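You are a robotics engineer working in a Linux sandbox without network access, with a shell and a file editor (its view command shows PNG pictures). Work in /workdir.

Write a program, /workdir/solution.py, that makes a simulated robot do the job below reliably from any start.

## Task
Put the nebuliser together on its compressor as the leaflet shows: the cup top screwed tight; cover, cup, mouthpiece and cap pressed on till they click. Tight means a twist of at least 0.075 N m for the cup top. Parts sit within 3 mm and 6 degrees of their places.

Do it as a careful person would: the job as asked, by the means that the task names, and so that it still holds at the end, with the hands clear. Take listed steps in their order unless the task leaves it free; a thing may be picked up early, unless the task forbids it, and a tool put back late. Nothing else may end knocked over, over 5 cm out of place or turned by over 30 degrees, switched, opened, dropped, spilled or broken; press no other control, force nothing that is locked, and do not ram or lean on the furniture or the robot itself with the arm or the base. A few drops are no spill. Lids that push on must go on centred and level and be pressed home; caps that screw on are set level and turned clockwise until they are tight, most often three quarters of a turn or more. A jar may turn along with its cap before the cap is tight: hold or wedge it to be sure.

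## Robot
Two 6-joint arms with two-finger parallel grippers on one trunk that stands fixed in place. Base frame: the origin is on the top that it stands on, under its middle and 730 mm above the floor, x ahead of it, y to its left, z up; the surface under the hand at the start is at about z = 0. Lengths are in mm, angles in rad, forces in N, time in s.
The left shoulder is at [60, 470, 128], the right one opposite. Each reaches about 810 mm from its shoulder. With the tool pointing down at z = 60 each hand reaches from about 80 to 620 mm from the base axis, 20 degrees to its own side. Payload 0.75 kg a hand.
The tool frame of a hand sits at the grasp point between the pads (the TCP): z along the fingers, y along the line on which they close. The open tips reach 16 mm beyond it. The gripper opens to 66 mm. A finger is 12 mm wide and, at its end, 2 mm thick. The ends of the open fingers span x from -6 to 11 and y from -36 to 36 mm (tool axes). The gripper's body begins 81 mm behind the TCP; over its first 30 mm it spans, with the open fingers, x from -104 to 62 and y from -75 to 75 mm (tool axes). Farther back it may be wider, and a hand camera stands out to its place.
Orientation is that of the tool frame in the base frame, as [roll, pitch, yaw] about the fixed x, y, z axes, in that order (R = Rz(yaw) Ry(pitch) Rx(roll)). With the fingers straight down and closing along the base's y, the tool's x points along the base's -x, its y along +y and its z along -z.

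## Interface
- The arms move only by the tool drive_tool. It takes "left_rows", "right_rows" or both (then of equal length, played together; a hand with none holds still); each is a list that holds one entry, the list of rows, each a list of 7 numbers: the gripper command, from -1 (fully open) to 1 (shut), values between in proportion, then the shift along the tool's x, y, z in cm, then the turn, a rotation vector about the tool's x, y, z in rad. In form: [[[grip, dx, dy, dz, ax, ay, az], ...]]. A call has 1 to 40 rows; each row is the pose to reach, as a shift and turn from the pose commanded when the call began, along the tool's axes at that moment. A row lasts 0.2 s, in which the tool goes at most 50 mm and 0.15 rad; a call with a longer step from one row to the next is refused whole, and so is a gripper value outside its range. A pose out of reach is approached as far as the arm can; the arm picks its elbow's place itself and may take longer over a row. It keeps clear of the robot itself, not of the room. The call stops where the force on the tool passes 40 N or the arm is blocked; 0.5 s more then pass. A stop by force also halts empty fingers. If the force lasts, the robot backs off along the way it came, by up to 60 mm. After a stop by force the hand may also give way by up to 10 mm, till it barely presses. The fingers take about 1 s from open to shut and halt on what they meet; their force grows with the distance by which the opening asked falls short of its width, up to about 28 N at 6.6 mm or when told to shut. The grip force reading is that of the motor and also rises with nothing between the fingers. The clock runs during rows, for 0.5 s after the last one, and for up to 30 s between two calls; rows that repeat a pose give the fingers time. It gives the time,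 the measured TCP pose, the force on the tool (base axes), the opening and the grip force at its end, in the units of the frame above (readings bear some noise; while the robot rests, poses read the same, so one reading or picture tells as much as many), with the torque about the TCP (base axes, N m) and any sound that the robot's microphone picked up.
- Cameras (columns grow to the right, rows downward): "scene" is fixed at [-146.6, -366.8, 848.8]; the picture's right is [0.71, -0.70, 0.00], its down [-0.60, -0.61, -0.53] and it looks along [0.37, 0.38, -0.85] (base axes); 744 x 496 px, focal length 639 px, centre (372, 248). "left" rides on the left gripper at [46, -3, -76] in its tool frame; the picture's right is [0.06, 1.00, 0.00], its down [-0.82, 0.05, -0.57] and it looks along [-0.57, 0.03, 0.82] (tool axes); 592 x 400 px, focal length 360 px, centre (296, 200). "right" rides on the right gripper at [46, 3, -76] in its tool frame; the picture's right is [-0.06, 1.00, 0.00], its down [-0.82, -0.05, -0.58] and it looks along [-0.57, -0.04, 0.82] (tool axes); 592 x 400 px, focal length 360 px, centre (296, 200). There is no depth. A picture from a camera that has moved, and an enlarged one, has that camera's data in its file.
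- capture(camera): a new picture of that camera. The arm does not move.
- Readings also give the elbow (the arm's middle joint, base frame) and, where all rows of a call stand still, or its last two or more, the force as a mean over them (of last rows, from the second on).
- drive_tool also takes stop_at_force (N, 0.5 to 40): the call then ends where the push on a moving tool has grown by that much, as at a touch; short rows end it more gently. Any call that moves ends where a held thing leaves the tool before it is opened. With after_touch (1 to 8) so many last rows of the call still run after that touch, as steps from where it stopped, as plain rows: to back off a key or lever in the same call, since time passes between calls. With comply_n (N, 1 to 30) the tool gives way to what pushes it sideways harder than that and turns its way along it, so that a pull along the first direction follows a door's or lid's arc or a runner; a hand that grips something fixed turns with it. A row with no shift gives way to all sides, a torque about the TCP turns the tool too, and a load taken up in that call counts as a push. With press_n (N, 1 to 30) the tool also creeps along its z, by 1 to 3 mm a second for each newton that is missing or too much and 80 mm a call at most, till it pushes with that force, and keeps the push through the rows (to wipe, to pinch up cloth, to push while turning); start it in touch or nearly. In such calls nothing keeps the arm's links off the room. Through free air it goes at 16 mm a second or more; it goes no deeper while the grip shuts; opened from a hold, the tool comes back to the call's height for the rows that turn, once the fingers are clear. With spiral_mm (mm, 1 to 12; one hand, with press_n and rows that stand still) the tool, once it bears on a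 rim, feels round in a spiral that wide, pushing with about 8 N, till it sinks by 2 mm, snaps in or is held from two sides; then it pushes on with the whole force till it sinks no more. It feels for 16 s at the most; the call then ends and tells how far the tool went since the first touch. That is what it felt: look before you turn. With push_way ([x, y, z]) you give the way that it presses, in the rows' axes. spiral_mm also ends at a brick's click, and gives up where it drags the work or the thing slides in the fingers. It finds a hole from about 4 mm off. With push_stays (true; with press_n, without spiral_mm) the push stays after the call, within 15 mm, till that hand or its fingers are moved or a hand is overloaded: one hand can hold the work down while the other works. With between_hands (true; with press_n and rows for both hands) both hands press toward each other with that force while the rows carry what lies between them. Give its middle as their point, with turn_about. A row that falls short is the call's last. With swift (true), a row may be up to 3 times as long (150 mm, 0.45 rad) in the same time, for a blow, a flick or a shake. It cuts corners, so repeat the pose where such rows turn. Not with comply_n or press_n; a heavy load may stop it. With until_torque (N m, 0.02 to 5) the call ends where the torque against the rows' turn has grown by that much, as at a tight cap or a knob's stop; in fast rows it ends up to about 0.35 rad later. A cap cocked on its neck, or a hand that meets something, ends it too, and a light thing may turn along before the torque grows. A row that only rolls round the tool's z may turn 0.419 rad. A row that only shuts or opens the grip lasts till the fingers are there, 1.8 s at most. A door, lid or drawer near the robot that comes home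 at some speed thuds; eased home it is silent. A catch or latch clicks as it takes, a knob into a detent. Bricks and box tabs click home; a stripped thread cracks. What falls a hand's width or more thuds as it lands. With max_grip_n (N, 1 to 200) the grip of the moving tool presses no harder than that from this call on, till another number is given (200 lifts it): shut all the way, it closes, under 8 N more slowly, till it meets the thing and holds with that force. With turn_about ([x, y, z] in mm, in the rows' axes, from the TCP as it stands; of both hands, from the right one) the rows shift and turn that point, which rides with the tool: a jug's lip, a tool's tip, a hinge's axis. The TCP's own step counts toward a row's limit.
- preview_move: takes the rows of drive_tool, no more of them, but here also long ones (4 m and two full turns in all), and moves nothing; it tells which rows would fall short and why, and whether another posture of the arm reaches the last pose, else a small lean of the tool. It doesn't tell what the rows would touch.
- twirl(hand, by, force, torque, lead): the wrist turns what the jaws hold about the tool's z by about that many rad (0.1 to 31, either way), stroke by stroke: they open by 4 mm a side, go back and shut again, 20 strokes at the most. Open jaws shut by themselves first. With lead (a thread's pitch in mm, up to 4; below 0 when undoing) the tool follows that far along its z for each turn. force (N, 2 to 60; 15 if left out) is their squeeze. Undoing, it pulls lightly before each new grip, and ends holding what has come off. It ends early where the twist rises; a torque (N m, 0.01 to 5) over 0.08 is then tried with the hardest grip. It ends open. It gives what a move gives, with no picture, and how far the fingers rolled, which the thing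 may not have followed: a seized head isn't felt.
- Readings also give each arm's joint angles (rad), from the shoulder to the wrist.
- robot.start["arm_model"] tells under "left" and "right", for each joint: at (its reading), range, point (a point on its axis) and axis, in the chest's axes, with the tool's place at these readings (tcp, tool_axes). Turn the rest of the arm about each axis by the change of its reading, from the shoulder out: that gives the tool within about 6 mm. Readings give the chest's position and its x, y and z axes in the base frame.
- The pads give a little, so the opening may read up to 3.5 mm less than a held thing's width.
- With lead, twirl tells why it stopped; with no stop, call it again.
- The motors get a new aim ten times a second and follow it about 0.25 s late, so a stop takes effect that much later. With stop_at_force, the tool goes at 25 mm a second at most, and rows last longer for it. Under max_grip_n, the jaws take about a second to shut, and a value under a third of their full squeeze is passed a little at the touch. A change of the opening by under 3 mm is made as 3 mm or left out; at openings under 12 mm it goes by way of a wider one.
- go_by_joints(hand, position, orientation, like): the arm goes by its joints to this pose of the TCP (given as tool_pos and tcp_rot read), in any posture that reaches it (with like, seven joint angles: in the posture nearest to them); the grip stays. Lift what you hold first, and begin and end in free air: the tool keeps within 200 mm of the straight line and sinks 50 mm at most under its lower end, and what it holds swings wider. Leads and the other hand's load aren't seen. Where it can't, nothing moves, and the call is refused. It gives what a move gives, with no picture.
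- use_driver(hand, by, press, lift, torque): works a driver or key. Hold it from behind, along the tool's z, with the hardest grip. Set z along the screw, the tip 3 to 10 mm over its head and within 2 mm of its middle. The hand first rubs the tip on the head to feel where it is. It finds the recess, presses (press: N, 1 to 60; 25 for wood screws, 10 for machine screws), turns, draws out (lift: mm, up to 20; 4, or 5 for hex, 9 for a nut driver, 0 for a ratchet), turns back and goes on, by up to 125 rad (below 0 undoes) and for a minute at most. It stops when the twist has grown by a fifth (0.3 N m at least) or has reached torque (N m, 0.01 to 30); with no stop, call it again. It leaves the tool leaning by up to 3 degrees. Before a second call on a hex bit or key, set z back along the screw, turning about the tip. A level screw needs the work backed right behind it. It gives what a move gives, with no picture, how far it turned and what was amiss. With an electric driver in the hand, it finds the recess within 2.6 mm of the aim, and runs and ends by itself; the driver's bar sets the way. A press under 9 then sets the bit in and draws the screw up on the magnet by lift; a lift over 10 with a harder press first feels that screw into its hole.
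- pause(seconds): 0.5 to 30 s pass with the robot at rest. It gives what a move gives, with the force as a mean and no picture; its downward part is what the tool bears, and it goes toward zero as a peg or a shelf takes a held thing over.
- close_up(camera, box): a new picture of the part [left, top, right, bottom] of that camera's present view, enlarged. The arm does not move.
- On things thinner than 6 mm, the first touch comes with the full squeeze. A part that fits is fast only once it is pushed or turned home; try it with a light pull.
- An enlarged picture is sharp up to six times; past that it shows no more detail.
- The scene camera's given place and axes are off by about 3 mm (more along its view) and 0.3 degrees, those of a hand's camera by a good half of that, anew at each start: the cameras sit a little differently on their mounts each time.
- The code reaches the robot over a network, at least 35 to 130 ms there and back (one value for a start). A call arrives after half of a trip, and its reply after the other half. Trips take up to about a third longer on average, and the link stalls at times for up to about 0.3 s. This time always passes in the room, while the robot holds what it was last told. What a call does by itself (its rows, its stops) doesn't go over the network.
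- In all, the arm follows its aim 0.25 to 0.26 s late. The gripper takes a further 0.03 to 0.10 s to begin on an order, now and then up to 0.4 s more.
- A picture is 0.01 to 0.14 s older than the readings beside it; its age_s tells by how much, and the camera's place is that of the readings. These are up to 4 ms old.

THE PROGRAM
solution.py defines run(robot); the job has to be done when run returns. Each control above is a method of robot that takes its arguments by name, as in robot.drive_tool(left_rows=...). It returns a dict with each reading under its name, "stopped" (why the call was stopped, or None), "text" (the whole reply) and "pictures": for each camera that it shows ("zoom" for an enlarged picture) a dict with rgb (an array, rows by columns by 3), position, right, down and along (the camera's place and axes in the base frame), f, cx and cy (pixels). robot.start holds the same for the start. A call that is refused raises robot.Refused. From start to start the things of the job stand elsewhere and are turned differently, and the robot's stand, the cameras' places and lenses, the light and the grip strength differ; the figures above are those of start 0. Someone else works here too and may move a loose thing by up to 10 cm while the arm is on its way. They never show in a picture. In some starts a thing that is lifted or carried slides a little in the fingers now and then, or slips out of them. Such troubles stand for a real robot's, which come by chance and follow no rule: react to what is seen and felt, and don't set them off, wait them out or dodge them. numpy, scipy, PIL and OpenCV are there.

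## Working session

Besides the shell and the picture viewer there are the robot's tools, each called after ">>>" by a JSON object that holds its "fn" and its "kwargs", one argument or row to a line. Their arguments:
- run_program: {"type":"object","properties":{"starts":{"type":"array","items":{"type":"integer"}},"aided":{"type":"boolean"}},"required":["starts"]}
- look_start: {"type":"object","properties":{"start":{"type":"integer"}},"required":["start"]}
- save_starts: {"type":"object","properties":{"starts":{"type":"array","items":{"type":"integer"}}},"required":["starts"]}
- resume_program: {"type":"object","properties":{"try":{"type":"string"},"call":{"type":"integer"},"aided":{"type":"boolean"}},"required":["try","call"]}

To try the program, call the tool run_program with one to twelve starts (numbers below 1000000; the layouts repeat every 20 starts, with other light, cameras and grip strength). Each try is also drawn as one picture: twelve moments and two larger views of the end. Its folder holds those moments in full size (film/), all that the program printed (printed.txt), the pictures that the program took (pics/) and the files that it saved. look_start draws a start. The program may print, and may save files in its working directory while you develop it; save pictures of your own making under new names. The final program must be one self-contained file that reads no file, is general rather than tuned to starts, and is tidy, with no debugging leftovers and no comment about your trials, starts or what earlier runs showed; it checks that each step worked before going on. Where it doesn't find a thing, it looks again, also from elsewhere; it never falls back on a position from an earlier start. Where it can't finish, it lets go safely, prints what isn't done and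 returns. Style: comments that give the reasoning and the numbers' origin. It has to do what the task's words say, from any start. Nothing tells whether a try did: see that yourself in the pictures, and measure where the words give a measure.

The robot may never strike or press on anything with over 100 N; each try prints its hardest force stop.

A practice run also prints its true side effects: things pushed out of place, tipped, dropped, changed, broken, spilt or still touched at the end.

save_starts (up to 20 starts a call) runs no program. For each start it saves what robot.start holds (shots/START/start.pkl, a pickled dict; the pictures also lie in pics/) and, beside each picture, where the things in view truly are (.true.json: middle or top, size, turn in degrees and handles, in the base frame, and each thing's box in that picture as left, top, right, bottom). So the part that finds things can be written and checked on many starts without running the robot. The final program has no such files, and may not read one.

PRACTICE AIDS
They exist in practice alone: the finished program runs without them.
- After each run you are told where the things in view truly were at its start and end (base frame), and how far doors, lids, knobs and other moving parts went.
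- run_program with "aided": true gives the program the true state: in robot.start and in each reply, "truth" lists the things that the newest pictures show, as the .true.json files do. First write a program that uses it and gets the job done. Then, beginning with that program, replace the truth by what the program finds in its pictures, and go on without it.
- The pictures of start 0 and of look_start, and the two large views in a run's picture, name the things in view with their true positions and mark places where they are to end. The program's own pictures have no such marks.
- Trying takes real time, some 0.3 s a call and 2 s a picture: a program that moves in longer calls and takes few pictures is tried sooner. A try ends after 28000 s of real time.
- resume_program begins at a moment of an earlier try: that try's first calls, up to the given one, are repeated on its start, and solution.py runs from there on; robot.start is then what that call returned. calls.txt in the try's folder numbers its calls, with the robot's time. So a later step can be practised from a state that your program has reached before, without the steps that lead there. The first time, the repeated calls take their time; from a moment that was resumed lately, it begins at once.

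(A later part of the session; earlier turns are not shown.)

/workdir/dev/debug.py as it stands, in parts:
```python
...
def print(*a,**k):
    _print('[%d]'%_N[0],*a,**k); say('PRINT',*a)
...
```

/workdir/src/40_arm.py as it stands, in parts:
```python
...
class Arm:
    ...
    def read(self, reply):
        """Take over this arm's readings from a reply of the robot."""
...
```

```bash
cd /workdir && sed -n 1250,1578p solution.py
```

```text
    def lower(self, seat):
        """Go down in small steps, centring the part, until it rests; returns its height."""
        stalls = 0
        x, y, height = self.offset(seat)
        while stalls < 3 and height > -2:
            # Only part of the miss is made good in a step, to average out jitter.
            stopped = self.nudge(self.holding_at(seat @ shifted(0.4 * x, 0.4 * y), height - 2))
            if stopped:
                raise Trouble(stopped)
            stalls = stalls + 1 if height - self.offset(seat)[2] < 0.7 else 0
            if height < 10:
                self.follow_spout()
            x, y, height = self.offset(seat)
        return height

    def press(self, part, limit, travel):
        """Push straight down, harder and harder: till it clicks, to limit N, or for travel mm."""
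        start, aims, sunk, gain = self.tool, [], 0.0, 0.0
        while (part not in self.progress.fast and self.force[2] < limit and sunk < travel
               and len(aims) < 30):
            aims.append(self.aim)
            # A part that yields is followed down, or the wrist would swing and cock it.
            if self.nudge(shifted(z=-sunk - np.clip(0.6 * gain, 0, 1)) @ start, push=1.8):
                aims = []        # the stop has taken the push off
                break
            gain = start[2, 3] - self.tool[2, 3] - sunk
            sunk += gain
            if travel - sunk > 6:        # nearer home, the click could be lost during a picture
                roll = self.follow_spout()
                start, aims = start @ roll, [aim @ roll for aim in aims]
        if aims:                 # ease off the way the push was built up
            self.drive([shifted(z=-sunk * k / len(aims)) @ aim
                        for k, aim in enumerate(reversed(aims), 1)])

    def let_go(self):
        """Open the fingers and draw them up clear of the part."""
        part, self.part = self.part, None
        self.nudge(self.tool, push=-5.0)       # or the hand would spring down on opening
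        self.grip(part.grip_width + 12)
        self.travel(shifted(z=part.height - part.grip_height + 15) @ self.tool, 12)

    def put_back(self):
        """Set the held part down where it was taken from."""
        self.move_over(self.holding_at(self.origin, 30))
        with suppress(Trouble):
            self.check_hold()
        self.lower(self.origin)
        self.loose[self.part] = self.origin
        self.let_go()

    def push_in(self, seat):
        """Lower the held part, press one that clicks, and let go; False if it lands on a rim."""
        part = self.progress.seating = self.part
        height = self.lower(seat)
        if height > part.meets - 4:
            return False
        self.fitted[part] = part.seat @ shifted(z=max(height, 0))
        if part.fit == "click":
            # Leaning fingers slide off sideways, and sooner.
            self.press(part, part.push * self.hold[2, 2] ** 2, max(height, 0) + 4)
        elif part.fit == "loose":
            self.progress.fast.add(part)
        self.let_go()
        return True

    def place(self):
        """Set the held part on its seat."""
        # If it keeps landing on the rim, the measurement is a little off: feel around.
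        for aside in ((0, 0), (0, 0), (0, 1.5), (0, -1.5), (1.5, 0), (-1.5, 0)):
            if self.push_in(shifted(*aside) @ self.line_up()):
                return
        raise Trouble(f"the {self.part.name} does not go onto its seat")

    def straighten(self, part, off, spin=0.0):
        """Take hold of a part that sits so far off its seat, turned by spin, and steer it in."""
        seat = self.compressor @ part.seat @ turned(z=spin)
        for stance in self.placings(part):
            goal = seat @ off @ inv(seat) @ self.grasp(part, seat, stance)
            if self.reaches(goal):
                self.move_over(shifted(z=part.height - part.grip_height + 10) @ goal, part.opening)
                self.settle(goal)
                self.take_hold(part, seat @ off)
                for _ in range(2):
                    self.nudge(self.holding_at(seat, off[2, 3]))
                if not self.push_in(seat):
                    self.let_go()
                return

    def swivel(self, part, off):
        """Turn a part that has clicked on until its spout points the right way.

        It drags the cup top along, which stays tight only if it goes back by less
        than a third of its last 25 degrees; else the way is clockwise all round.
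        """
        back = 8 * DEG
        turn = (heading_of(off) + back) % (2 * np.pi) - back
        count = 1 + int(turn / (25 * DEG))       # so far, a nudge stays on the part's axis
        for left in reversed(range(count)):
            self.straighten(part, turned(z=turn / count), left * turn / count)

    def inspect(self, part):
        """Look at a part on the compressor; returns its pose in its seat's frame."""
        middle = carried(self.compressor @ part.seat, (0, 0, part.height / 2))
        for aside in (0, -35, 35):
            goal = self.viewpoint(middle, 45, self.bearing(middle) + aside * DEG, 20 * DEG)
            if goal is None:
                continue
            self.move_over(goal)
            seat = self.seat_of(part)
            found = self.measure(part, seat @ inv(part.seat) @ self.fitted[part], 5,
                                 [0.7, 0.7, 3, 0.02, 0.02, 0.1], [seat], spin=np.pi)
            off = inv(seat) @ found.pose
            if found.support > 0.5:
                self.fitted[part] = part.seat @ shifted(z=max(off[2, 3], 0))
                return off
        del self.fitted[part]
        raise Trouble(f"the {part.name} is not to be seen on its seat")

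    def press_home(self, part):
        """Push on the part's top with both fingertips, which cannot slide there."""
        top = carried(self.compressor @ self.fitted[part], (0, 0, part.height))
        for lean in np.arange(5, 50, 4) * DEG:
            # Leaning fingertips touch with their edge, 4.5 mm from their middle.
            goal = hand_at(top, self.bearing(top), lean) @ shifted(-4.5, 0, -1)
            if self.reaches(shifted(z=25) @ goal):
                break
        self.move_over(shifted(z=20) @ goal, part.press_gap)
        self.settle(shifted(z=2) @ goal)
        for _ in range(3):
            self.nudge(shifted(z=-1) @ goal)
        self.press(part, 34, self.fitted[part][2, 3] - part.seat[2, 3] + 4)    # 25 N and friction
        self.travel(shifted(z=20) @ goal, 12)

    def strokes(self, part):
        """How the hand can go far round the part, as upright as may be: start, turn, lean."""
        at = self.compressor @ self.fitted[part]
        headings = self.bearing(at[:3, 3]) - steps(150, 10) * DEG
        # A leaning stroke should span 80 degrees; beside the trunk, 30 have to do.
        for least, lean in product((8, 3), np.arange(0, 40, 5) * DEG):
            # With the tool's axis on the part's, an upright hand only has to roll.
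            poses = [self.grasp(part, at, (heading, lean)) @ shifted(x=2.5) for heading in headings]
            free = [self.reaches(goal, EASY_STRETCH + (-10 if lean else 10))
                    and self.stretch(raised(goal, self.safe_height())) < FULL_STRETCH
                    and self.clearance(goal, part) > 8 for goal in poses]
            runs = [list(run) for good, run in groupby(range(len(poses)), free.__getitem__) if good]
            longest = max(runs, key=len, default=[])
            if len(longest) > least * (1 if lean else 2.5):
                return poses[longest[0]], (len(longest) - 1) * 10 * DEG, lean
        raise Trouble(f"there is no room to turn the {part.name}")

    def twist(self, axis, turns, **options):
        """Turn clockwise to each of turns in a row: about an upright axis, or else the tool's."""
        path = [self.angles]
        for turn in turns:
            path.append(self.angles + np.eye(6)[5] * turn * self.roll_sense if axis is None else
                        self.solve(axis @ turned(z=-turn) @ inv(axis) @ self.tool, path[-1]))
        return self.follow(path[1:], keep_push=True, **options)

    def wind(self, axis, stroke):
        """Turn what is held by a stroke at most; True if it stops, tight.

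        The thread runs at about 0.05 N m and stiffens to 0.2 N m over its last
        25 degrees.  There the hand creeps, or it would be wrenched off at the stop.
        The torque reads up to 0.05 N m off, so tight is taken to mean six readings
        over 0.21 N m: well over the 0.075 N m asked for.
        """
        firm, stopped, width = 0, None, self.gap
        for _ in range(70):
            if firm == 6 or stroke < 0.05 or self.gap < width - 5:
                break
            before = self.tool
            if stopped or self.torque > 0.13:
                stopped = self.twist(axis, [(0.27 - self.torque) * 1e3 / STIFFNESS[5]] * 2)
                firm += self.torque > 0.21
            else:
                firm = 0
                turns = np.arange(0.04, min(stroke, 0.5), 0.04)      # slow, as a stop comes late
                stopped = self.twist(axis, turns, until_torque=0.1)
            stroke += difference(self.tool, before)[5]
        return firm == 6

    def screw(self, part):
        """Turn the part clockwise, stroke by stroke, until it withstands a twist."""
        first, stroke, lean = self.strokes(part)
        axis = self.compressor @ part.seat if lean else None
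        self.move_over(shifted(z=14) @ first)
        for _ in range(int(6 * np.pi / stroke) + 1):     # the thread takes one and a half turns
            self.settle(first)
            self.grip(part.grip_width + 5)
            self.grip(0, max_grip_n=18)          # so light a grip slips before the thread can strip
            self.nudge(self.tool, push=4.0)      # the thread takes only under a push
            start = self.tool
            tight = self.wind(axis, stroke)
            first = shifted(z=np.clip(self.tool[2, 3] - start[2, 3], -0.5 * stroke, 0)) @ first
            self.nudge(self.tool, push=-5.0)
            self.grip(WIDE)
            if tight:
                self.progress.confirm(part)
                return
            self.travel(shifted(z=14) @ self.tool)
            self.travel(shifted(z=14) @ first)


# ------------------------------------------------------------------- the job

def askew(part, off):
    """The angle by which a part at that pose in its seat's frame is off."""
    return tilt_of(off) if part.round else norm(turn_of(off))


class Job:
    """The leaflet's steps, shared out between the two hands."""

    ATTEMPTS = 7         # for one step: enough for FULL_PRESSES and three mishaps
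    FULL_PRESSES = 4

    def __init__(self, robot):
        self.troubles = (Trouble, robot.Refused)
        self.progress = Progress()
        self.hands = [Hand(robot, side, self.progress) for side in TRAYS]
        self.busy = None
        self.presses = Counter()

    def use(self, hand):
        """Give the middle of the table to one hand; the other one waits at home."""
        if self.busy not in (None, hand):
            self.busy.move_over(self.busy.home)
        self.busy = hand
        if hand and hand.compressor is None:
            hand.get_bearings()
        return hand

    def forget_compressor(self):
        for hand in self.hands:
            hand.compressor = None

    def bring(self, part):
        """Carry the part to its seat with the hand on whose side its tray stands."""
        hand = self.use(next(hand for hand in self.hands if part in TRAYS[hand.side]))
        self.progress.doubt(part)
        hand.pick(part)
        hand.place()

    def finisher(self, part):
        """The hand to check and fasten a part: an outstretched arm sees and presses badly."""
        seat = (self.use(self.busy).compressor @ part.seat)[:2, 3]
        if norm(seat - self.busy.shoulder[:2]) < EASY_STRETCH - 50:
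            return self.busy
        return self.use(min(self.hands, key=lambda hand: norm(seat - hand.shoulder[:2])))

    def set_right(self, hand, part):
        """Inspect the part and correct it if need be; returns its pose in its seat's frame."""
        off = hand.inspect(part)
        if part.fit == "loose" or part not in self.progress.fast:
            # A part that is pressed or screwed while cocked only wedges.
            if askew(part, off) > 4 * DEG or part.fit == "loose" and off[2, 3] > 2:
                hand.straighten(part, off)
                return hand.inspect(part)
        elif not part.round and abs(heading_of(off)) > 4.5 * DEG:     # 6 less a picture's error
            hand.swivel(part, off)
            return hand.inspect(part)
        return off

    def put_on(self, part):
        """Do one step of the leaflet, or what is left of it, and check the result."""
        if part not in self.progress.fitted:
            self.bring(part)
        hand = self.finisher(part)
        off = self.set_right(hand, part)
        if part not in self.progress.fast:
            if part.fit == "screw":
                hand.screw(part)
                self.forget_compressor()       # the last twist may shift it by a few mm
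            else:
                hand.press_home(part)
                # A click can go unheard: what is down and yields to no full push is home.
                self.presses[part] += off[2, 3] < 1.5
                if self.presses[part] >= self.FULL_PRESSES:
                    self.progress.fast.add(part)
            if part not in self.progress.fast:
                raise Trouble("it is on its seat, but not fast")
            off = self.use(hand).inspect(part)
        if norm(off[:3, 3]) > 3 or askew(part, off) > 6 * DEG:      # the task's tolerances
            if part.fit == "screw":
                self.progress.doubt(part)
            raise Trouble(f"it sits {norm(off[:3, 3]):.1f} mm and "
                          f"{askew(part, off) / DEG:.0f} degrees off its place")
        self.progress.confirm(part)

    def free_hand(self):
        """Put back what the working hand still holds, and open it."""
        hand = self.busy
        part = hand.part
        if part and part not in self.progress.fitted and hand.gap > part.grip_width - 8:
            hand.put_back()
        hand.part = None
        hand.grip(hand.gap + 14)

    def step(self, part):
        """Try a step until it has worked; False if it does not."""
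        for _ in range(self.ATTEMPTS):
            try:
                self.put_on(part)
                return True
            except self.troubles as trouble:
                print(f"With the {part.name}: {trouble}")
                with suppress(*self.troubles):
                    self.free_hand()
                if isinstance(trouble, Displaced):
                    self.forget_compressor()
        return False

    def run(self):
        left_over = LEAFLET_ORDER
        try:
            for hand in self.hands:
                hand.go_by_joints(hand.home)
            left_over = list(dropwhile(self.step, LEAFLET_ORDER))    # each step needs those before
            self.use(None)
        except self.troubles as trouble:
            print(f"A hand has not got out of the way: {trouble}")
        if left_over:
            print("Not done:", ", ".join(part.name for part in left_over))
        else:
            print("The nebuliser is put together.")


def run(robot):
    Job(robot).run()
```

```bash
cd /workdir && cat build.sh; ls src; for f in src/*.py; do echo "== $f"; head -3 $f | cat -A | cut -c1-60; tail -3 $f | cat -A | cut -c1-60; done; python3 -m pyflakes solution.py 2>&1 | head; python3 -m pycodestyle --max-line-length=100 solution.py 2>&1 | head
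```

```text
#!/bin/bash
cd /workdir
if [ $# -gt 0 ]; then cat src/[0-9]*.py "$@" > solution.py; else cat src/[0-9]*.py | grep -v '^ *say(' > solution.py; fi
python3 -c "import solution"
10_geometry.py
20_things.py
30_vision.py
40_arm.py
50_hand.py
60_job.py
== src/10_geometry.py
"""Assemble the nebuliser on its compressor, in the order of
$
The arms are soft and their readings are off by degrees, whi
        return middle[shows], span[shows]$
$
$
== src/20_things.py
# ----------------------------------------------------------
# All dimensions are measured on enlarged pictures.  A thing
# origin in the middle of its foot, with z up.  The compress
        shape.solids = Shape.joined(bare, *placed.values()).
        return shape$
$
== src/30_vision.py
# ----------------------------------------------------------
$
class View:$
    return None$
$
$
== src/40_arm.py
# ----------------------------------------------------------
$
TIPS = np.array([3.0, 0.0, 15.0])    # between the fingertip
                             bounds=(-most, most), loss="sof
        self.errors = best.x[:15] * likely$
        return standing(best.x), abs(best.fun[:-15]).reshape
== src/50_hand.py
# ----------------------------------------------------------
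$
# Points on the hand's outside, in the tool's frame: the fac
                return$
            self.travel(shifted(z=14) @ self.tool)$
            self.travel(shifted(z=14) @ first)$
== src/60_job.py
$
$
# ----------------------------------------------------------
$
def run(robot):$
    Job(robot).run()$
python3.13: No module named pyflakes
python3.13: No module named pycodestyle
```

```bash
cd /workdir && printf '\n' >> src/20_things.py && printf '\n\n' >> src/40_arm.py && ./build.sh && grep -n -B3 '^# ------' solution.py | cut -c1-70 | head -50
python3 - <<'E'
import ast,re
src=open('solution.py').read()
t=ast.parse(src)
names=set()
for n in ast.walk(t):
    if isinstance(n,(ast.FunctionDef,ast.ClassDef)): names.add(n.name)
    if isinstance(n,ast.Name) and isinstance(n.ctx,ast.Store): names.add(n.id)
    if isinstance(n,ast.alias): names.add(n.asname or n.name)
    if isinstance(n,ast.arg): names.add(n.arg)
    if isinstance(n,ast.Attribute) and isinstance(n.ctx,ast.Store): names.add(n.attr)
print([n for n in names if len(re.findall(r'\b'+re.escape(n)+r'\b',src))<2])
# per function unused locals
for f in ast.walk(t):
    if isinstance(f,ast.FunctionDef):
        st={n.id for n in ast.walk(f) if isinstance(n,ast.Name) and isinstance(n.ctx,ast.Store)}|{a.arg for a in f.args.args}
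        ld={n.id for n in ast.walk(f) if isinstance(n,ast.Name) and isinstance(n.ctx,ast.Load)}
        u=st-ld-{'_','self','cls'}
        if u: print(f.name,u)
import random
random.seed(77)
print([random.randrange(1000,49000)*20+k for k in range(20)])
E
md5sum solution.py; cp solution.py dev/final_candidate_1.py
```

```text
32-    """The compressor has to be found anew."""
33-
34-
35:# -----------------------------------------------------------------
--
80-    return np.arange(-reach, reach + step / 2, step)
81-
82-
83:# -------------------------------------------------------------- wi
--
165-        return middle[shows], span[shows]
166-
167-
168:# ----------------------------------------------------------------
--
305-        return shape
306-
307-
308:# ----------------------------------------------------------------
--
563-    return None
564-
565-
566:# ----------------------------------------------------------------
--
881-        return standing(best.x), abs(best.fun[:-15]).reshape(-1, 6
882-
883-
884:# ----------------------------------------------------------- hand
--
1453-            self.travel(shifted(z=14) @ first)
1454-
1455-
1456:# ---------------------------------------------------------------
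[]
[351240, 447161, 278622, 335203, 273124, 170805, 403146, 644207, 751248, 821289, 331710, 210671, 748612, 846613, 886554, 676175, 23196, 386937, 57178, 671639]
b43ebd957d06ab4f47dce5c3b37ad410  solution.py
```

>>> {"fn": "run_program", "kwargs": {
  "starts": [351240,447161,278622,335203,273124,170805,403146,644207,751248,821289]
}}

```text
start 351240: the program ran to its end; ended at 702 s after 466 calls; force stops 0; side effects: none; picture: runs/040_start351240/film.png
truly, at the start (base frame, mm): nebuliser compressor middle [207.0, -10.0, 49.0], turned -5.0 degrees; air filter middle [243.0, 144.0, 15.0], turned -87.0 degrees; baffle middle [338.0, 235.0, 29.0], turned -87.0 degrees; filter cover middle [242.0, 228.0, 18.0], turned -87.0 degrees; nebuliser cup middle [340.0, 155.0, 32.0], turned -87.0 degrees; cup top middle [297.0, -217.0, 27.0], turned -110.0 degrees; mouthpiece middle [231.0, -282.0, 29.0], turned -110.0 degrees; valve cap middle [201.0, -174.0, 12.0], turned -105.0 degrees; filter tray middle [292.0, 188.0, 7.0], turned -87.0 degrees; nebuliser leaflet middle [518.0, -62.0, 133.0], turned -89.0 degrees; mouthpiece tray middle [238.0, -238.0, 7.0], turned -110.0 degrees
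truly, at the end (base frame, mm): nebuliser compressor middle [208.0, -13.0, 49.0], turned -8.0 degrees; baffle middle [248.0, -18.0, 134.0], turned -127.0 degrees; filter cover middle [164.0, -2.0, 94.0], turned -117.0 degrees; nebuliser cup middle [248.0, -18.0, 112.0], turned -100.0 degrees; cup top middle [248.0, -18.0, 151.0], turned 58.0 degrees; mouthpiece middle [245.0, -39.0, 181.0], turned -7.0 degrees; valve cap middle [248.0, -18.0, 204.0], turned -102.0 degrees; mouthpiece tray middle [238.0, -238.0, 7.0], turned -110.0 degrees; filter tray middle [292.0, 189.0, 7.0], turned -87.0 degrees; nebuliser leaflet middle [518.0, -62.0, 133.0], turned -89.0 degrees
The nebuliser is put together.

start 447161: the program ran to its end; ended at 782 s after 511 calls; force stops 0; side effects: none; picture: runs/040_start447161/film.png
truly, at the start (base frame, mm): nebuliser compressor middle [294.0, -89.0, 49.0], turned -180.0 degrees; air filter middle [287.0, 130.0, 15.0], turned -90.0 degrees; baffle middle [387.0, 216.0, 29.0], turned -90.0 degrees; filter cover middle [291.0, 214.0, 18.0], turned -90.0 degrees; nebuliser cup middle [385.0, 136.0, 32.0], turned -90.0 degrees; cup top middle [357.0, -267.0, 27.0], turned -101.0 degrees; mouthpiece middle [301.0, -342.0, 29.0], turned -101.0 degrees; valve cap middle [256.0, -238.0, 12.0], turned -97.0 degrees; filter tray middle [339.0, 172.0, 7.0], turned -90.0 degrees; mouthpiece tray middle [302.0, -297.0, 7.0], turned -101.0 degrees; nebuliser leaflet middle [579.0, -102.0, 133.0], turned -89.0 degrees
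truly, at the end (base frame, mm): nebuliser compressor middle [292.0, -90.0, 49.0], turned -178.0 degrees; baffle middle [252.0, -92.0, 134.0], turned -124.0 degrees; filter cover middle [338.0, -94.0, 94.0], turned -77.0 degrees; nebuliser cup middle [252.0, -92.0, 112.0], turned -114.0 degrees; cup top middle [252.0, -92.0, 151.0], turned 109.0 degrees; mouthpiece middle [252.0, -70.0, 181.0], turned -178.0 degrees; valve cap middle [253.0, -91.0, 204.0], turned -83.0 degrees; mouthpiece tray middle [302.0, -297.0, 7.0], turned -101.0 degrees; filter tray middle [339.0, 172.0, 7.0], turned -90.0 degrees; nebuliser leaflet middle [579.0, -102.0, 133.0], turned -89.0 degrees
The nebuliser is put together.

start 278622: the program ran to its end; ended at 727 s after 475 calls; force stops 0; side effects: none; picture: runs/040_start278622/film.png
truly, at the start (base frame, mm): nebuliser compressor middle [273.0, -58.0, 49.0], turned -64.0 degrees; air filter middle [287.0, 149.0, 15.0], turned -89.0 degrees; baffle middle [385.0, 237.0, 29.0], turned -89.0 degrees; filter cover middle [289.0, 233.0, 18.0], turned -89.0 degrees; nebuliser cup middle [385.0, 157.0, 32.0], turned -89.0 degrees; cup top middle [343.0, -248.0, 27.0], turned -94.0 degrees; mouthpiece middle [297.0, -329.0, 29.0], turned -94.0 degrees; filter tray middle [338.0, 192.0, 7.0], turned -89.0 degrees; mouthpiece tray middle [292.0, -284.0, 7.0], turned -94.0 degrees; nebuliser leaflet middle [614.0, -12.0, 133.0], turned -89.0 degrees
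truly, at the end (base frame, mm): nebuliser compressor middle [274.0, -60.0, 49.0], turned -64.0 degrees; baffle middle [292.0, -96.0, 134.0], turned -92.0 degrees; filter cover middle [259.0, -17.0, 94.0], turned -111.0 degrees; nebuliser cup middle [291.0, -96.0, 112.0], turned -112.0 degrees; cup top middle [291.0, -96.0, 151.0], turned 127.0 degrees; mouthpiece middle [272.0, -105.0, 181.0], turned -64.0 degrees; valve cap middle [291.0, -96.0, 204.0], turned -94.0 degrees; mouthpiece tray middle [293.0, -285.0, 7.0], turned -94.0 degrees; filter tray middle [337.0, 192.0, 7.0], turned -89.0 degrees
The nebuliser is put together.

start 335203: the program ran to its end; ended at 768 s after 492 calls; force stops 0; side effects: none; picture: runs/040_start335203/film.png
truly, at the start (base frame, mm): nebuliser compressor middle [161.0, -5.0, 49.0], turned -119.0 degrees; air filter middle [136.0, 178.0, 15.0], turned -90.0 degrees; baffle middle [236.0, 264.0, 29.0], turned -90.0 degrees; filter cover middle [140.0, 262.0, 18.0], turned -90.0 degrees; nebuliser cup middle [234.0, 184.0, 32.0], turned -90.0 degrees; cup top middle [222.0, -182.0, 27.0], turned -90.0 degrees; mouthpiece middle [182.0, -267.0, 29.0], turned -90.0 degrees; valve cap middle [117.0, -174.0, 12.0], turned -85.0 degrees; nebuliser leaflet middle [437.0, 61.0, 133.0], turned -97.0 degrees; filter tray middle [188.0, 220.0, 7.0], turned -90.0 degrees; mouthpiece tray middle [174.0, -223.0, 7.0], turned -90.0 degrees
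truly, at the end (base frame, mm): nebuliser compressor middle [160.0, -5.0, 49.0], turned -119.0 degrees; baffle middle [142.0, -40.0, 134.0], turned -121.0 degrees; filter cover middle [186.0, 32.0, 94.0], turned -92.0 degrees; nebuliser cup middle [141.0, -40.0, 112.0], turned -113.0 degrees; cup top middle [141.0, -40.0, 151.0], turned 109.0 degrees; mouthpiece middle [122.0, -30.0, 181.0], turned -119.0 degrees; valve cap middle [141.0, -41.0, 204.0], turned -86.0 degrees; filter tray middle [188.0, 220.0, 7.0], turned -90.0 degrees; mouthpiece tray middle [174.0, -223.0, 7.0], turned -90.0 degrees; nebuliser leaflet middle [437.0, 61.0, 133.0], turned -97.0 degrees
The nebuliser is put together.

start 273124: the program ran to its end; ended at 758 s after 454 calls; force stops 0; side effects: none; picture: runs/040_start273124/film.png
truly, at the start (base frame, mm): nebuliser compressor middle [185.0, -64.0, 49.0], turned -112.0 degrees; air filter middle [211.0, 172.0, 15.0], turned -95.0 degrees; baffle middle [318.0, 249.0, 29.0], turned -95.0 degrees; filter cover middle [222.0, 255.0, 18.0], turned -95.0 degrees; nebuliser cup middle [309.0, 170.0, 32.0], turned -95.0 degrees; cup top middle [286.0, -250.0, 27.0], turned -90.0 degrees; mouthpiece middle [246.0, -334.0, 29.0], turned -90.0 degrees; valve cap middle [182.0, -242.0, 12.0], turned -86.0 degrees; nebuliser leaflet middle [467.0, -146.0, 133.0], turned -92.0 degrees; filter tray middle [266.0, 209.0, 7.0], turned -95.0 degrees; mouthpiece tray middle [238.0, -290.0, 7.0], turned -90.0 degrees
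truly, at the end (base frame, mm): nebuliser compressor middle [184.0, -66.0, 49.0], turned -111.0 degrees; baffle middle [169.0, -103.0, 134.0], turned -122.0 degrees; filter cover middle [205.0, -25.0, 94.0], turned -115.0 degrees; nebuliser cup middle [169.0, -103.0, 112.0], turned -124.0 degrees; cup top middle [169.0, -103.0, 151.0], turned 90.0 degrees; mouthpiece middle [149.0, -94.0, 181.0], turned -112.0 degrees; valve cap middle [169.0, -102.0, 204.0], turned -74.0 degrees; mouthpiece tray middle [238.0, -290.0, 7.0], turned -90.0 degrees; filter tray middle [266.0, 210.0, 7.0], turned -95.0 degrees; nebuliser leaflet middle [467.0, -146.0, 133.0], turned -92.0 degrees
The nebuliser is put together.

start 170805: the program ran to its end; ended at 736 s after 465 calls; force stops 0; side effects: none; picture: runs/040_start170805/film.png
truly, at the start (base frame, mm): nebuliser compressor middle [182.0, -8.0, 49.0], turned 91.0 degrees; air filter middle [149.0, 166.0, 15.0], turned -96.0 degrees; baffle middle [257.0, 242.0, 29.0], turned -96.0 degrees; filter cover middle [161.0, 249.0, 18.0], turned -96.0 degrees; nebuliser cup middle [247.0, 162.0, 32.0], turned -96.0 degrees; cup top middle [204.0, -216.0, 27.0], turned -106.0 degrees; mouthpiece middle [142.0, -285.0, 29.0], turned -106.0 degrees; valve cap middle [106.0, -178.0, 12.0], turned -102.0 degrees; nebuliser leaflet middle [472.0, 6.0, 133.0], turned -93.0 degrees; filter tray middle [204.0, 203.0, 7.0], turned -96.0 degrees; mouthpiece tray middle [147.0, -241.0, 7.0], turned -106.0 degrees
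truly, at the end (base frame, mm): nebuliser compressor middle [185.0, -11.0, 49.0], turned 88.0 degrees; baffle middle [186.0, 29.0, 134.0], turned -125.0 degrees; filter cover middle [178.0, -55.0, 94.0], turned -111.0 degrees; nebuliser cup middle [186.0, 29.0, 112.0], turned -114.0 degrees; cup top middle [186.0, 29.0, 151.0], turned 87.0 degrees; mouthpiece middle [208.0, 28.0, 182.0], turned 88.0 degrees; valve cap middle [186.0, 29.0, 204.0], turned -107.0 degrees; mouthpiece tray middle [147.0, -241.0, 7.0], turned -106.0 degrees; filter tray middle [205.0, 203.0, 7.0], turned -96.0 degrees; nebuliser leaflet middle [472.0, 6.0, 133.0], turned -93.0 degrees
The nebuliser is put together.

start 403146: the program ran to its end; ended at 815 s after 505 calls; force stops 0; side effects: none; picture: runs/040_start403146/film.png
truly, at the start (base frame, mm): nebuliser compressor middle [174.0, -75.0, 49.0], turned 170.0 degrees; air filter middle [200.0, 152.0, 15.0], turned -86.0 degrees; baffle middle [295.0, 244.0, 29.0], turned -86.0 degrees; filter cover middle [199.0, 236.0, 18.0], turned -86.0 degrees; nebuliser cup middle [298.0, 164.0, 32.0], turned -86.0 degrees; cup top middle [328.0, -287.0, 27.0], turned -97.0 degrees; mouthpiece middle [278.0, -365.0, 29.0], turned -97.0 degrees; valve cap middle [226.0, -265.0, 12.0], turned -93.0 degrees; nebuliser leaflet middle [496.0, 32.0, 133.0], turned -93.0 degrees; filter tray middle [249.0, 198.0, 7.0], turned -86.0 degrees; mouthpiece tray middle [275.0, -320.0, 7.0], turned -97.0 degrees
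truly, at the end (base frame, mm): nebuliser compressor middle [174.0, -75.0, 49.0], turned 170.0 degrees; baffle middle [135.0, -69.0, 134.0], turned -124.0 degrees; filter cover middle [218.0, -88.0, 94.0], turned -101.0 degrees; nebuliser cup middle [135.0, -68.0, 112.0], turned -119.0 degrees; cup top middle [135.0, -68.0, 151.0], turned 157.0 degrees; mouthpiece middle [138.0, -47.0, 181.0], turned 171.0 degrees; valve cap middle [135.0, -68.0, 204.0], turned -64.0 degrees; mouthpiece tray middle [276.0, -320.0, 7.0], turned -97.0 degrees; filter tray middle [249.0, 198.0, 7.0], turned -86.0 degrees; nebuliser leaflet middle [496.0, 32.0, 133.0], turned -93.0 degrees
The nebuliser is put together.

start 644207: the program ran to its end; ended at 835 s after 518 calls; force stops 0; side effects: none; picture: runs/040_start644207/film.png
truly, at the start (base frame, mm): nebuliser compressor middle [320.0, -76.0, 49.0], turned -84.0 degrees; air filter middle [295.0, 170.0, 15.0], turned -85.0 degrees; baffle middle [387.0, 264.0, 29.0], turned -85.0 degrees; filter cover middle [292.0, 254.0, 18.0], turned -85.0 degrees; nebuliser cup middle [392.0, 184.0, 32.0], turned -85.0 degrees; cup top middle [403.0, -294.0, 27.0], turned -98.0 degrees; mouthpiece middle [353.0, -371.0, 29.0], turned -98.0 degrees; valve cap middle [301.0, -271.0, 12.0], turned -93.0 degrees; filter tray middle [343.0, 216.0, 7.0], turned -85.0 degrees; nebuliser leaflet middle [610.0, 33.0, 133.0], turned -83.0 degrees; mouthpiece tray middle [350.0, -327.0, 7.0], turned -98.0 degrees
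truly, at the end (base frame, mm): nebuliser compressor middle [320.0, -77.0, 49.0], turned -84.0 degrees; baffle middle [324.0, -117.0, 134.0], turned -89.0 degrees; filter cover middle [320.0, -31.0, 94.0], turned -106.0 degrees; nebuliser cup middle [324.0, -116.0, 112.0], turned -79.0 degrees; cup top middle [324.0, -116.0, 151.0], turned 128.0 degrees; mouthpiece middle [302.0, -119.0, 181.0], turned -84.0 degrees; valve cap middle [324.0, -117.0, 204.0], turned -81.0 degrees; mouthpiece tray middle [350.0, -327.0, 7.0], turned -98.0 degrees; filter tray middle [343.0, 217.0, 7.0], turned -85.0 degrees
The nebuliser is put together.

start 751248: the program ran to its end; ended at 750 s after 492 calls; force stops 0; side effects: none; picture: runs/040_start751248/film.png
truly, at the start (base frame, mm): nebuliser compressor middle [213.0, -18.0, 49.0], turned -130.0 degrees; air filter middle [249.0, 174.0, 15.0], turned -83.0 degrees; baffle middle [337.0, 272.0, 29.0], turned -83.0 degrees; filter cover middle [242.0, 258.0, 18.0], turned -83.0 degrees; nebuliser cup middle [345.0, 192.0, 32.0], turned -83.0 degrees; cup top middle [351.0, -234.0, 27.0], turned -93.0 degrees; mouthpiece middle [307.0, -316.0, 29.0], turned -93.0 degrees; valve cap middle [247.0, -220.0, 12.0], turned -89.0 degrees; filter tray middle [295.0, 222.0, 7.0], turned -83.0 degrees; nebuliser leaflet middle [545.0, 7.0, 133.0], turned -88.0 degrees; mouthpiece tray middle [301.0, -272.0, 7.0], turned -93.0 degrees
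truly, at the end (base frame, mm): nebuliser compressor middle [213.0, -19.0, 49.0], turned -130.0 degrees; baffle middle [188.0, -50.0, 134.0], turned -134.0 degrees; filter cover middle [246.0, 13.0, 94.0], turned -105.0 degrees; nebuliser cup middle [188.0, -49.0, 112.0], turned -105.0 degrees; cup top middle [188.0, -49.0, 151.0], turned 151.0 degrees; mouthpiece middle [171.0, -36.0, 181.0], turned -130.0 degrees; valve cap middle [188.0, -50.0, 204.0], turned -69.0 degrees; mouthpiece tray middle [301.0, -272.0, 7.0], turned -93.0 degrees; filter tray middle [295.0, 223.0, 7.0], turned -83.0 degrees
The nebuliser is put together.

start 821289: the program ran to its end; ended at 745 s after 463 calls; force stops 0; side effects: none; picture: runs/040_start821289/film.png
truly, at the start (base frame, mm): nebuliser compressor middle [205.0, -86.0, 49.0], turned -87.0 degrees; air filter middle [212.0, 164.0, 15.0], turned -90.0 degrees; baffle middle [312.0, 250.0, 29.0], turned -90.0 degrees; filter cover middle [216.0, 248.0, 18.0], turned -90.0 degrees; nebuliser cup middle [310.0, 170.0, 32.0], turned -90.0 degrees; cup top middle [292.0, -250.0, 27.0], turned -88.0 degrees; mouthpiece middle [255.0, -335.0, 29.0], turned -88.0 degrees; valve cap middle [188.0, -245.0, 12.0], turned -84.0 degrees; nebuliser leaflet middle [519.0, -18.0, 133.0], turned -94.0 degrees; filter tray middle [264.0, 206.0, 7.0], turned -90.0 degrees; mouthpiece tray middle [245.0, -291.0, 7.0], turned -88.0 degrees
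truly, at the end (base frame, mm): nebuliser compressor middle [205.0, -87.0, 49.0], turned -87.0 degrees; baffle middle [207.0, -127.0, 134.0], turned -94.0 degrees; filter cover middle [208.0, -42.0, 94.0], turned -109.0 degrees; nebuliser cup middle [207.0, -127.0, 112.0], turned -88.0 degrees; cup top middle [207.0, -127.0, 151.0], turned 84.0 degrees; mouthpiece middle [185.0, -128.0, 181.0], turned -87.0 degrees; valve cap middle [207.0, -127.0, 204.0], turned -98.0 degrees; mouthpiece tray middle [245.0, -291.0, 7.0], turned -89.0 degrees; filter tray middle [263.0, 206.0, 7.0], turned -90.0 degrees
The nebuliser is put together.
```

>>> {"fn": "run_program", "kwargs": {
  "starts": [331710,210671,748612,846613,886554,676175,23196,386937,57178,671639]
}}

```text
start 331710: the program ran to its end; ended at 891 s after 556 calls; force stops 0; side effects: none; picture: runs/041_start331710/film.png
truly, at the start (base frame, mm): nebuliser compressor middle [369.0, -68.0, 49.0], turned -75.0 degrees; air filter middle [310.0, 165.0, 15.0], turned -80.0 degrees; baffle middle [393.0, 268.0, 29.0], turned -80.0 degrees; filter cover middle [299.0, 249.0, 18.0], turned -80.0 degrees; nebuliser cup middle [406.0, 189.0, 32.0], turned -80.0 degrees; cup top middle [389.0, -288.0, 27.0], turned -100.0 degrees; mouthpiece middle [335.0, -363.0, 29.0], turned -100.0 degrees; valve cap middle [288.0, -261.0, 12.0], turned -96.0 degrees; filter tray middle [354.0, 216.0, 7.0], turned -80.0 degrees; mouthpiece tray middle [335.0, -319.0, 7.0], turned -100.0 degrees; nebuliser leaflet middle [603.0, -153.0, 133.0], turned -93.0 degrees
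truly, at the end (base frame, mm): nebuliser compressor middle [369.0, -68.0, 49.0], turned -75.0 degrees; baffle middle [380.0, -107.0, 134.0], turned -75.0 degrees; filter cover middle [363.0, -24.0, 94.0], turned -96.0 degrees; nebuliser cup middle [380.0, -107.0, 112.0], turned -72.0 degrees; cup top middle [380.0, -107.0, 151.0], turned 99.0 degrees; mouthpiece middle [358.0, -113.0, 181.0], turned -76.0 degrees; valve cap middle [379.0, -108.0, 204.0], turned -88.0 degrees; mouthpiece tray middle [334.0, -319.0, 7.0], turned -100.0 degrees; filter tray middle [354.0, 216.0, 7.0], turned -80.0 degrees; nebuliser leaflet middle [603.0, -153.0, 133.0], turned -93.0 degrees
The nebuliser is put together.

start 210671: the program ran to its end; ended at 800 s after 510 calls; force stops 0; side effects: none; picture: runs/041_start210671/film.png
truly, at the start (base frame, mm): nebuliser compressor middle [155.0, -9.0, 49.0], turned -88.0 degrees; air filter middle [79.0, 159.0, 15.0], turned -92.0 degrees; baffle middle [182.0, 242.0, 29.0], turned -92.0 degrees; filter cover middle [86.0, 243.0, 18.0], turned -92.0 degrees; nebuliser cup middle [177.0, 162.0, 32.0], turned -92.0 degrees; cup top middle [162.0, -215.0, 27.0], turned -99.0 degrees; mouthpiece middle [110.0, -292.0, 29.0], turned -99.0 degrees; valve cap middle [60.0, -191.0, 12.0], turned -94.0 degrees; nebuliser leaflet middle [386.0, -23.0, 133.0], turned -96.0 degrees; filter tray middle [132.0, 199.0, 7.0], turned -92.0 degrees; mouthpiece tray middle [108.0, -247.0, 7.0], turned -99.0 degrees
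truly, at the end (base frame, mm): nebuliser compressor middle [155.0, -10.0, 49.0], turned -89.0 degrees; baffle middle [156.0, -51.0, 134.0], turned -110.0 degrees; filter cover middle [159.0, 35.0, 94.0], turned -86.0 degrees; nebuliser cup middle [156.0, -50.0, 112.0], turned -102.0 degrees; cup top middle [156.0, -50.0, 151.0], turned 90.0 degrees; mouthpiece middle [134.0, -51.0, 181.0], turned -89.0 degrees; valve cap middle [156.0, -50.0, 204.0], turned -109.0 degrees; mouthpiece tray middle [108.0, -247.0, 7.0], turned -99.0 degrees; filter tray middle [132.0, 199.0, 7.0], turned -92.0 degrees; nebuliser leaflet middle [386.0, -23.0, 133.0], turned -96.0 degrees
The nebuliser is put together.

start 748612: the program ran to its end; ended at 720 s after 476 calls; force stops 0; side effects: none; picture: runs/041_start748612/film.png
truly, at the start (base frame, mm): nebuliser compressor middle [206.0, 2.0, 49.0], turned -109.0 degrees; air filter middle [140.0, 194.0, 15.0], turned -90.0 degrees; baffle middle [240.0, 280.0, 29.0], turned -90.0 degrees; filter cover middle [144.0, 278.0, 18.0], turned -90.0 degrees; nebuliser cup middle [238.0, 200.0, 32.0], turned -90.0 degrees; cup top middle [242.0, -189.0, 27.0], turned -81.0 degrees; mouthpiece middle [216.0, -279.0, 29.0], turned -81.0 degrees; valve cap middle [137.0, -198.0, 12.0], turned -76.0 degrees; nebuliser leaflet middle [465.0, 14.0, 133.0], turned -95.0 degrees; filter tray middle [192.0, 236.0, 7.0], turned -90.0 degrees; mouthpiece tray middle [201.0, -237.0, 7.0], turned -81.0 degrees
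truly, at the end (base frame, mm): nebuliser compressor middle [206.0, 2.0, 49.0], turned -109.0 degrees; baffle middle [193.0, -36.0, 134.0], turned -118.0 degrees; filter cover middle [225.0, 43.0, 94.0], turned -91.0 degrees; nebuliser cup middle [193.0, -36.0, 112.0], turned -109.0 degrees; cup top middle [193.0, -36.0, 151.0], turned 117.0 degrees; mouthpiece middle [173.0, -29.0, 181.0], turned -109.0 degrees; valve cap middle [193.0, -36.0, 204.0], turned -77.0 degrees; mouthpiece tray middle [201.0, -237.0, 7.0], turned -81.0 degrees; filter tray middle [192.0, 235.0, 7.0], turned -90.0 degrees; nebuliser leaflet middle [465.0, 14.0, 133.0], turned -95.0 degrees
The nebuliser is put together.

start 846613: the program ran to its end; ended at 775 s after 531 calls; force stops 0; side effects: none; picture: runs/041_start846613/film.png
truly, at the start (base frame, mm): nebuliser compressor middle [161.0, -63.0, 49.0], turned -66.0 degrees; air filter middle [187.0, 175.0, 15.0], turned -97.0 degrees; baffle middle [297.0, 247.0, 29.0], turned -97.0 degrees; filter cover middle [202.0, 258.0, 18.0], turned -97.0 degrees; nebuliser cup middle [285.0, 168.0, 32.0], turned -97.0 degrees; cup top middle [295.0, -262.0, 27.0], turned -77.0 degrees; mouthpiece middle [276.0, -353.0, 29.0], turned -77.0 degrees; valve cap middle [192.0, -278.0, 12.0], turned -72.0 degrees; nebuliser leaflet middle [517.0, -111.0, 133.0], turned -94.0 degrees; filter tray middle [244.0, 210.0, 7.0], turned -97.0 degrees; mouthpiece tray middle [257.0, -312.0, 7.0], turned -77.0 degrees
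truly, at the end (base frame, mm): nebuliser compressor middle [161.0, -63.0, 49.0], turned -66.0 degrees; baffle middle [177.0, -100.0, 134.0], turned -133.0 degrees; filter cover middle [147.0, -20.0, 94.0], turned -122.0 degrees; nebuliser cup middle [177.0, -100.0, 112.0], turned -123.0 degrees; cup top middle [177.0, -100.0, 151.0], turned 164.0 degrees; mouthpiece middle [157.0, -109.0, 181.0], turned -66.0 degrees; valve cap middle [177.0, -100.0, 204.0], turned -55.0 degrees; mouthpiece tray middle [258.0, -312.0, 7.0], turned -77.0 degrees; filter tray middle [244.0, 209.0, 7.0], turned -97.0 degrees; nebuliser leaflet middle [517.0, -111.0, 133.0], turned -94.0 degrees
The nebuliser is put together.

start 886554: the program ran to its end; ended at 871 s after 532 calls; force stops 0; side effects: none; picture: runs/041_start886554/film.png
truly, at the start (base frame, mm): nebuliser compressor middle [304.0, -12.0, 49.0], turned 114.0 degrees; air filter middle [238.0, 166.0, 15.0], turned -88.0 degrees; baffle middle [336.0, 255.0, 29.0], turned -88.0 degrees; filter cover middle [240.0, 250.0, 18.0], turned -88.0 degrees; nebuliser cup middle [336.0, 175.0, 32.0], turned -88.0 degrees; cup top middle [346.0, -227.0, 27.0], turned -87.0 degrees; mouthpiece middle [310.0, -313.0, 29.0], turned -87.0 degrees; valve cap middle [241.0, -223.0, 12.0], turned -83.0 degrees; filter tray middle [289.0, 209.0, 7.0], turned -88.0 degrees; nebuliser leaflet middle [542.0, 20.0, 133.0], turned -95.0 degrees; mouthpiece tray middle [300.0, -269.0, 7.0], turned -87.0 degrees
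truly, at the end (base frame, mm): nebuliser compressor middle [304.0, -12.0, 49.0], turned 114.0 degrees; filter cover middle [318.0, -55.0, 94.0], turned -94.0 degrees; nebuliser cup middle [287.0, 25.0, 112.0], turned -105.0 degrees; cup top middle [287.0, 25.0, 151.0], turned 118.0 degrees; mouthpiece middle [307.0, 34.0, 181.0], turned 114.0 degrees; valve cap middle [287.0, 25.0, 204.0], turned -51.0 degrees; mouthpiece tray middle [300.0, -269.0, 7.0], turned -87.0 degrees; filter tray middle [289.0, 209.0, 7.0], turned -88.0 degrees
The nebuliser is put together.

start 676175: the program ran to its end; ended at 670 s after 446 calls; force stops 0; side effects: none; picture: runs/041_start676175/film.png
truly, at the start (base frame, mm): nebuliser compressor middle [257.0, -16.0, 49.0], turned -143.0 degrees; air filter middle [252.0, 188.0, 15.0], turned -90.0 degrees; baffle middle [353.0, 274.0, 29.0], turned -90.0 degrees; filter cover middle [257.0, 272.0, 18.0], turned -90.0 degrees; nebuliser cup middle [350.0, 194.0, 32.0], turned -90.0 degrees; cup top middle [355.0, -234.0, 27.0], turned -78.0 degrees; mouthpiece middle [333.0, -325.0, 29.0], turned -78.0 degrees; valve cap middle [251.0, -248.0, 12.0], turned -74.0 degrees; filter tray middle [304.0, 230.0, 7.0], turned -90.0 degrees; nebuliser leaflet middle [559.0, -114.0, 133.0], turned -91.0 degrees; mouthpiece tray middle [316.0, -283.0, 7.0], turned -78.0 degrees
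truly, at the end (base frame, mm): nebuliser compressor middle [257.0, -16.0, 49.0], turned -143.0 degrees; baffle middle [225.0, -41.0, 134.0], turned -138.0 degrees; filter cover middle [295.0, 7.0, 94.0], turned -108.0 degrees; nebuliser cup middle [225.0, -40.0, 112.0], turned -118.0 degrees; cup top middle [225.0, -40.0, 151.0], turned 162.0 degrees; mouthpiece middle [212.0, -23.0, 181.0], turned -143.0 degrees; valve cap middle [225.0, -40.0, 204.0], turned -54.0 degrees; mouthpiece tray middle [316.0, -283.0, 7.0], turned -78.0 degrees; filter tray middle [305.0, 230.0, 7.0], turned -90.0 degrees; nebuliser leaflet middle [559.0, -114.0, 133.0], turned -91.0 degrees
The nebuliser is put together.

start 23196: the program ran to its end; ended at 711 s after 465 calls; force stops 0; side effects: none; picture: runs/041_start23196/film.png
truly, at the start (base frame, mm): nebuliser compressor middle [306.0, -23.0, 49.0], turned -54.0 degrees; air filter middle [238.0, 171.0, 15.0], turned -96.0 degrees; baffle middle [346.0, 246.0, 29.0], turned -96.0 degrees; filter cover middle [250.0, 254.0, 18.0], turned -96.0 degrees; nebuliser cup middle [336.0, 167.0, 32.0], turned -96.0 degrees; cup top middle [345.0, -219.0, 27.0], turned -89.0 degrees; mouthpiece middle [307.0, -304.0, 29.0], turned -89.0 degrees; valve cap middle [241.0, -213.0, 12.0], turned -85.0 degrees; filter tray middle [294.0, 207.0, 7.0], turned -96.0 degrees; nebuliser leaflet middle [550.0, -70.0, 133.0], turned -98.0 degrees; mouthpiece tray middle [298.0, -260.0, 7.0], turned -89.0 degrees
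truly, at the end (base frame, mm): nebuliser compressor middle [306.0, -24.0, 49.0], turned -55.0 degrees; baffle middle [329.0, -57.0, 134.0], turned -111.0 degrees; filter cover middle [284.0, 16.0, 94.0], turned -110.0 degrees; nebuliser cup middle [329.0, -56.0, 112.0], turned -109.0 degrees; cup top middle [329.0, -56.0, 151.0], turned 106.0 degrees; mouthpiece middle [311.0, -69.0, 181.0], turned -55.0 degrees; valve cap middle [329.0, -57.0, 204.0], turned -83.0 degrees; mouthpiece tray middle [298.0, -260.0, 7.0], turned -89.0 degrees; filter tray middle [293.0, 207.0, 7.0], turned -95.0 degrees; nebuliser leaflet middle [550.0, -70.0, 133.0], turned -98.0 degrees
The nebuliser is put together.

start 386937: the program ran to its end; ended at 843 s after 478 calls; force stops 0; side effects: none; picture: runs/041_start386937/film.png
truly, at the start (base frame, mm): nebuliser compressor middle [217.0, -52.0, 49.0], turned 18.0 degrees; air filter middle [219.0, 138.0, 15.0], turned -76.0 degrees; baffle middle [295.0, 246.0, 29.0], turned -76.0 degrees; filter cover middle [202.0, 220.0, 18.0], turned -76.0 degrees; nebuliser cup middle [313.0, 168.0, 32.0], turned -76.0 degrees; cup top middle [336.0, -284.0, 27.0], turned -88.0 degrees; mouthpiece middle [299.0, -370.0, 29.0], turned -88.0 degrees; valve cap middle [231.0, -280.0, 12.0], turned -84.0 degrees; nebuliser leaflet middle [522.0, 0.0, 133.0], turned -90.0 degrees; filter tray middle [259.0, 191.0, 7.0], turned -76.0 degrees; mouthpiece tray middle [289.0, -326.0, 7.0], turned -88.0 degrees
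truly, at the end (base frame, mm): nebuliser compressor middle [220.0, -54.0, 49.0], turned 15.0 degrees; baffle middle [259.0, -44.0, 134.0], turned -104.0 degrees; filter cover middle [175.0, -61.0, 94.0], turned -96.0 degrees; nebuliser cup middle [259.0, -44.0, 112.0], turned -87.0 degrees; cup top middle [259.0, -44.0, 151.0], turned 141.0 degrees; mouthpiece middle [264.0, -65.0, 181.0], turned 15.0 degrees; valve cap middle [259.0, -44.0, 204.0], turned -67.0 degrees; mouthpiece tray middle [289.0, -326.0, 7.0], turned -88.0 degrees; filter tray middle [259.0, 192.0, 7.0], turned -76.0 degrees
The nebuliser is put together.

start 57178: the program ran to its end; ended at 734 s after 468 calls; force stops 0; side effects: none; picture: runs/041_start57178/film.png
truly, at the start (base frame, mm): nebuliser compressor middle [313.0, -75.0, 49.0], turned -99.0 degrees; air filter middle [313.0, 175.0, 15.0], turned -95.0 degrees; baffle middle [420.0, 252.0, 29.0], turned -95.0 degrees; filter cover middle [324.0, 258.0, 18.0], turned -95.0 degrees; nebuliser cup middle [411.0, 173.0, 32.0], turned -95.0 degrees; cup top middle [371.0, -255.0, 27.0], turned -94.0 degrees; mouthpiece middle [325.0, -336.0, 29.0], turned -94.0 degrees; valve cap middle [268.0, -239.0, 12.0], turned -90.0 degrees; filter tray middle [368.0, 212.0, 7.0], turned -95.0 degrees; mouthpiece tray middle [320.0, -291.0, 7.0], turned -94.0 degrees; nebuliser leaflet middle [609.0, -12.0, 133.0], turned -87.0 degrees
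truly, at the end (base frame, mm): nebuliser compressor middle [313.0, -75.0, 49.0], turned -99.0 degrees; baffle middle [307.0, -115.0, 134.0], turned -101.0 degrees; filter cover middle [325.0, -31.0, 94.0], turned -110.0 degrees; nebuliser cup middle [307.0, -114.0, 112.0], turned -107.0 degrees; cup top middle [307.0, -114.0, 151.0], turned 106.0 degrees; mouthpiece middle [285.0, -111.0, 181.0], turned -99.0 degrees; valve cap middle [307.0, -114.0, 204.0], turned -81.0 degrees; mouthpiece tray middle [320.0, -291.0, 7.0], turned -94.0 degrees; filter tray middle [368.0, 213.0, 7.0], turned -95.0 degrees
The nebuliser is put together.

start 671639: the program ran to its end; ended at 826 s after 518 calls; force stops 0; side effects: none; picture: runs/041_start671639/film.png
truly, at the start (base frame, mm): nebuliser compressor middle [265.0, -99.0, 49.0], turned 1.0 degrees; air filter middle [289.0, 110.0, 15.0], turned -86.0 degrees; baffle middle [383.0, 202.0, 29.0], turned -86.0 degrees; filter cover middle [288.0, 195.0, 18.0], turned -86.0 degrees; nebuliser cup middle [386.0, 122.0, 32.0], turned -86.0 degrees; cup top middle [348.0, -243.0, 27.0], turned -91.0 degrees; mouthpiece middle [306.0, -326.0, 29.0], turned -91.0 degrees; valve cap middle [244.0, -232.0, 12.0], turned -87.0 degrees; filter tray middle [338.0, 156.0, 7.0], turned -86.0 degrees; mouthpiece tray middle [299.0, -282.0, 7.0], turned -91.0 degrees; nebuliser leaflet middle [560.0, -38.0, 133.0], turned -90.0 degrees
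truly, at the end (base frame, mm): nebuliser compressor middle [265.0, -99.0, 49.0], turned 1.0 degrees; baffle middle [305.0, -99.0, 134.0], turned -100.0 degrees; filter cover middle [220.0, -95.0, 94.0], turned -113.0 degrees; nebuliser cup middle [305.0, -99.0, 112.0], turned -110.0 degrees; cup top middle [305.0, -99.0, 151.0], turned 137.0 degrees; mouthpiece middle [306.0, -120.0, 181.0], turned 1.0 degrees; valve cap middle [305.0, -99.0, 204.0], turned -80.0 degrees; mouthpiece tray middle [299.0, -282.0, 7.0], turned -91.0 degrees; filter tray middle [338.0, 156.0, 7.0], turned -86.0 degrees
The nebuliser is put together.
```

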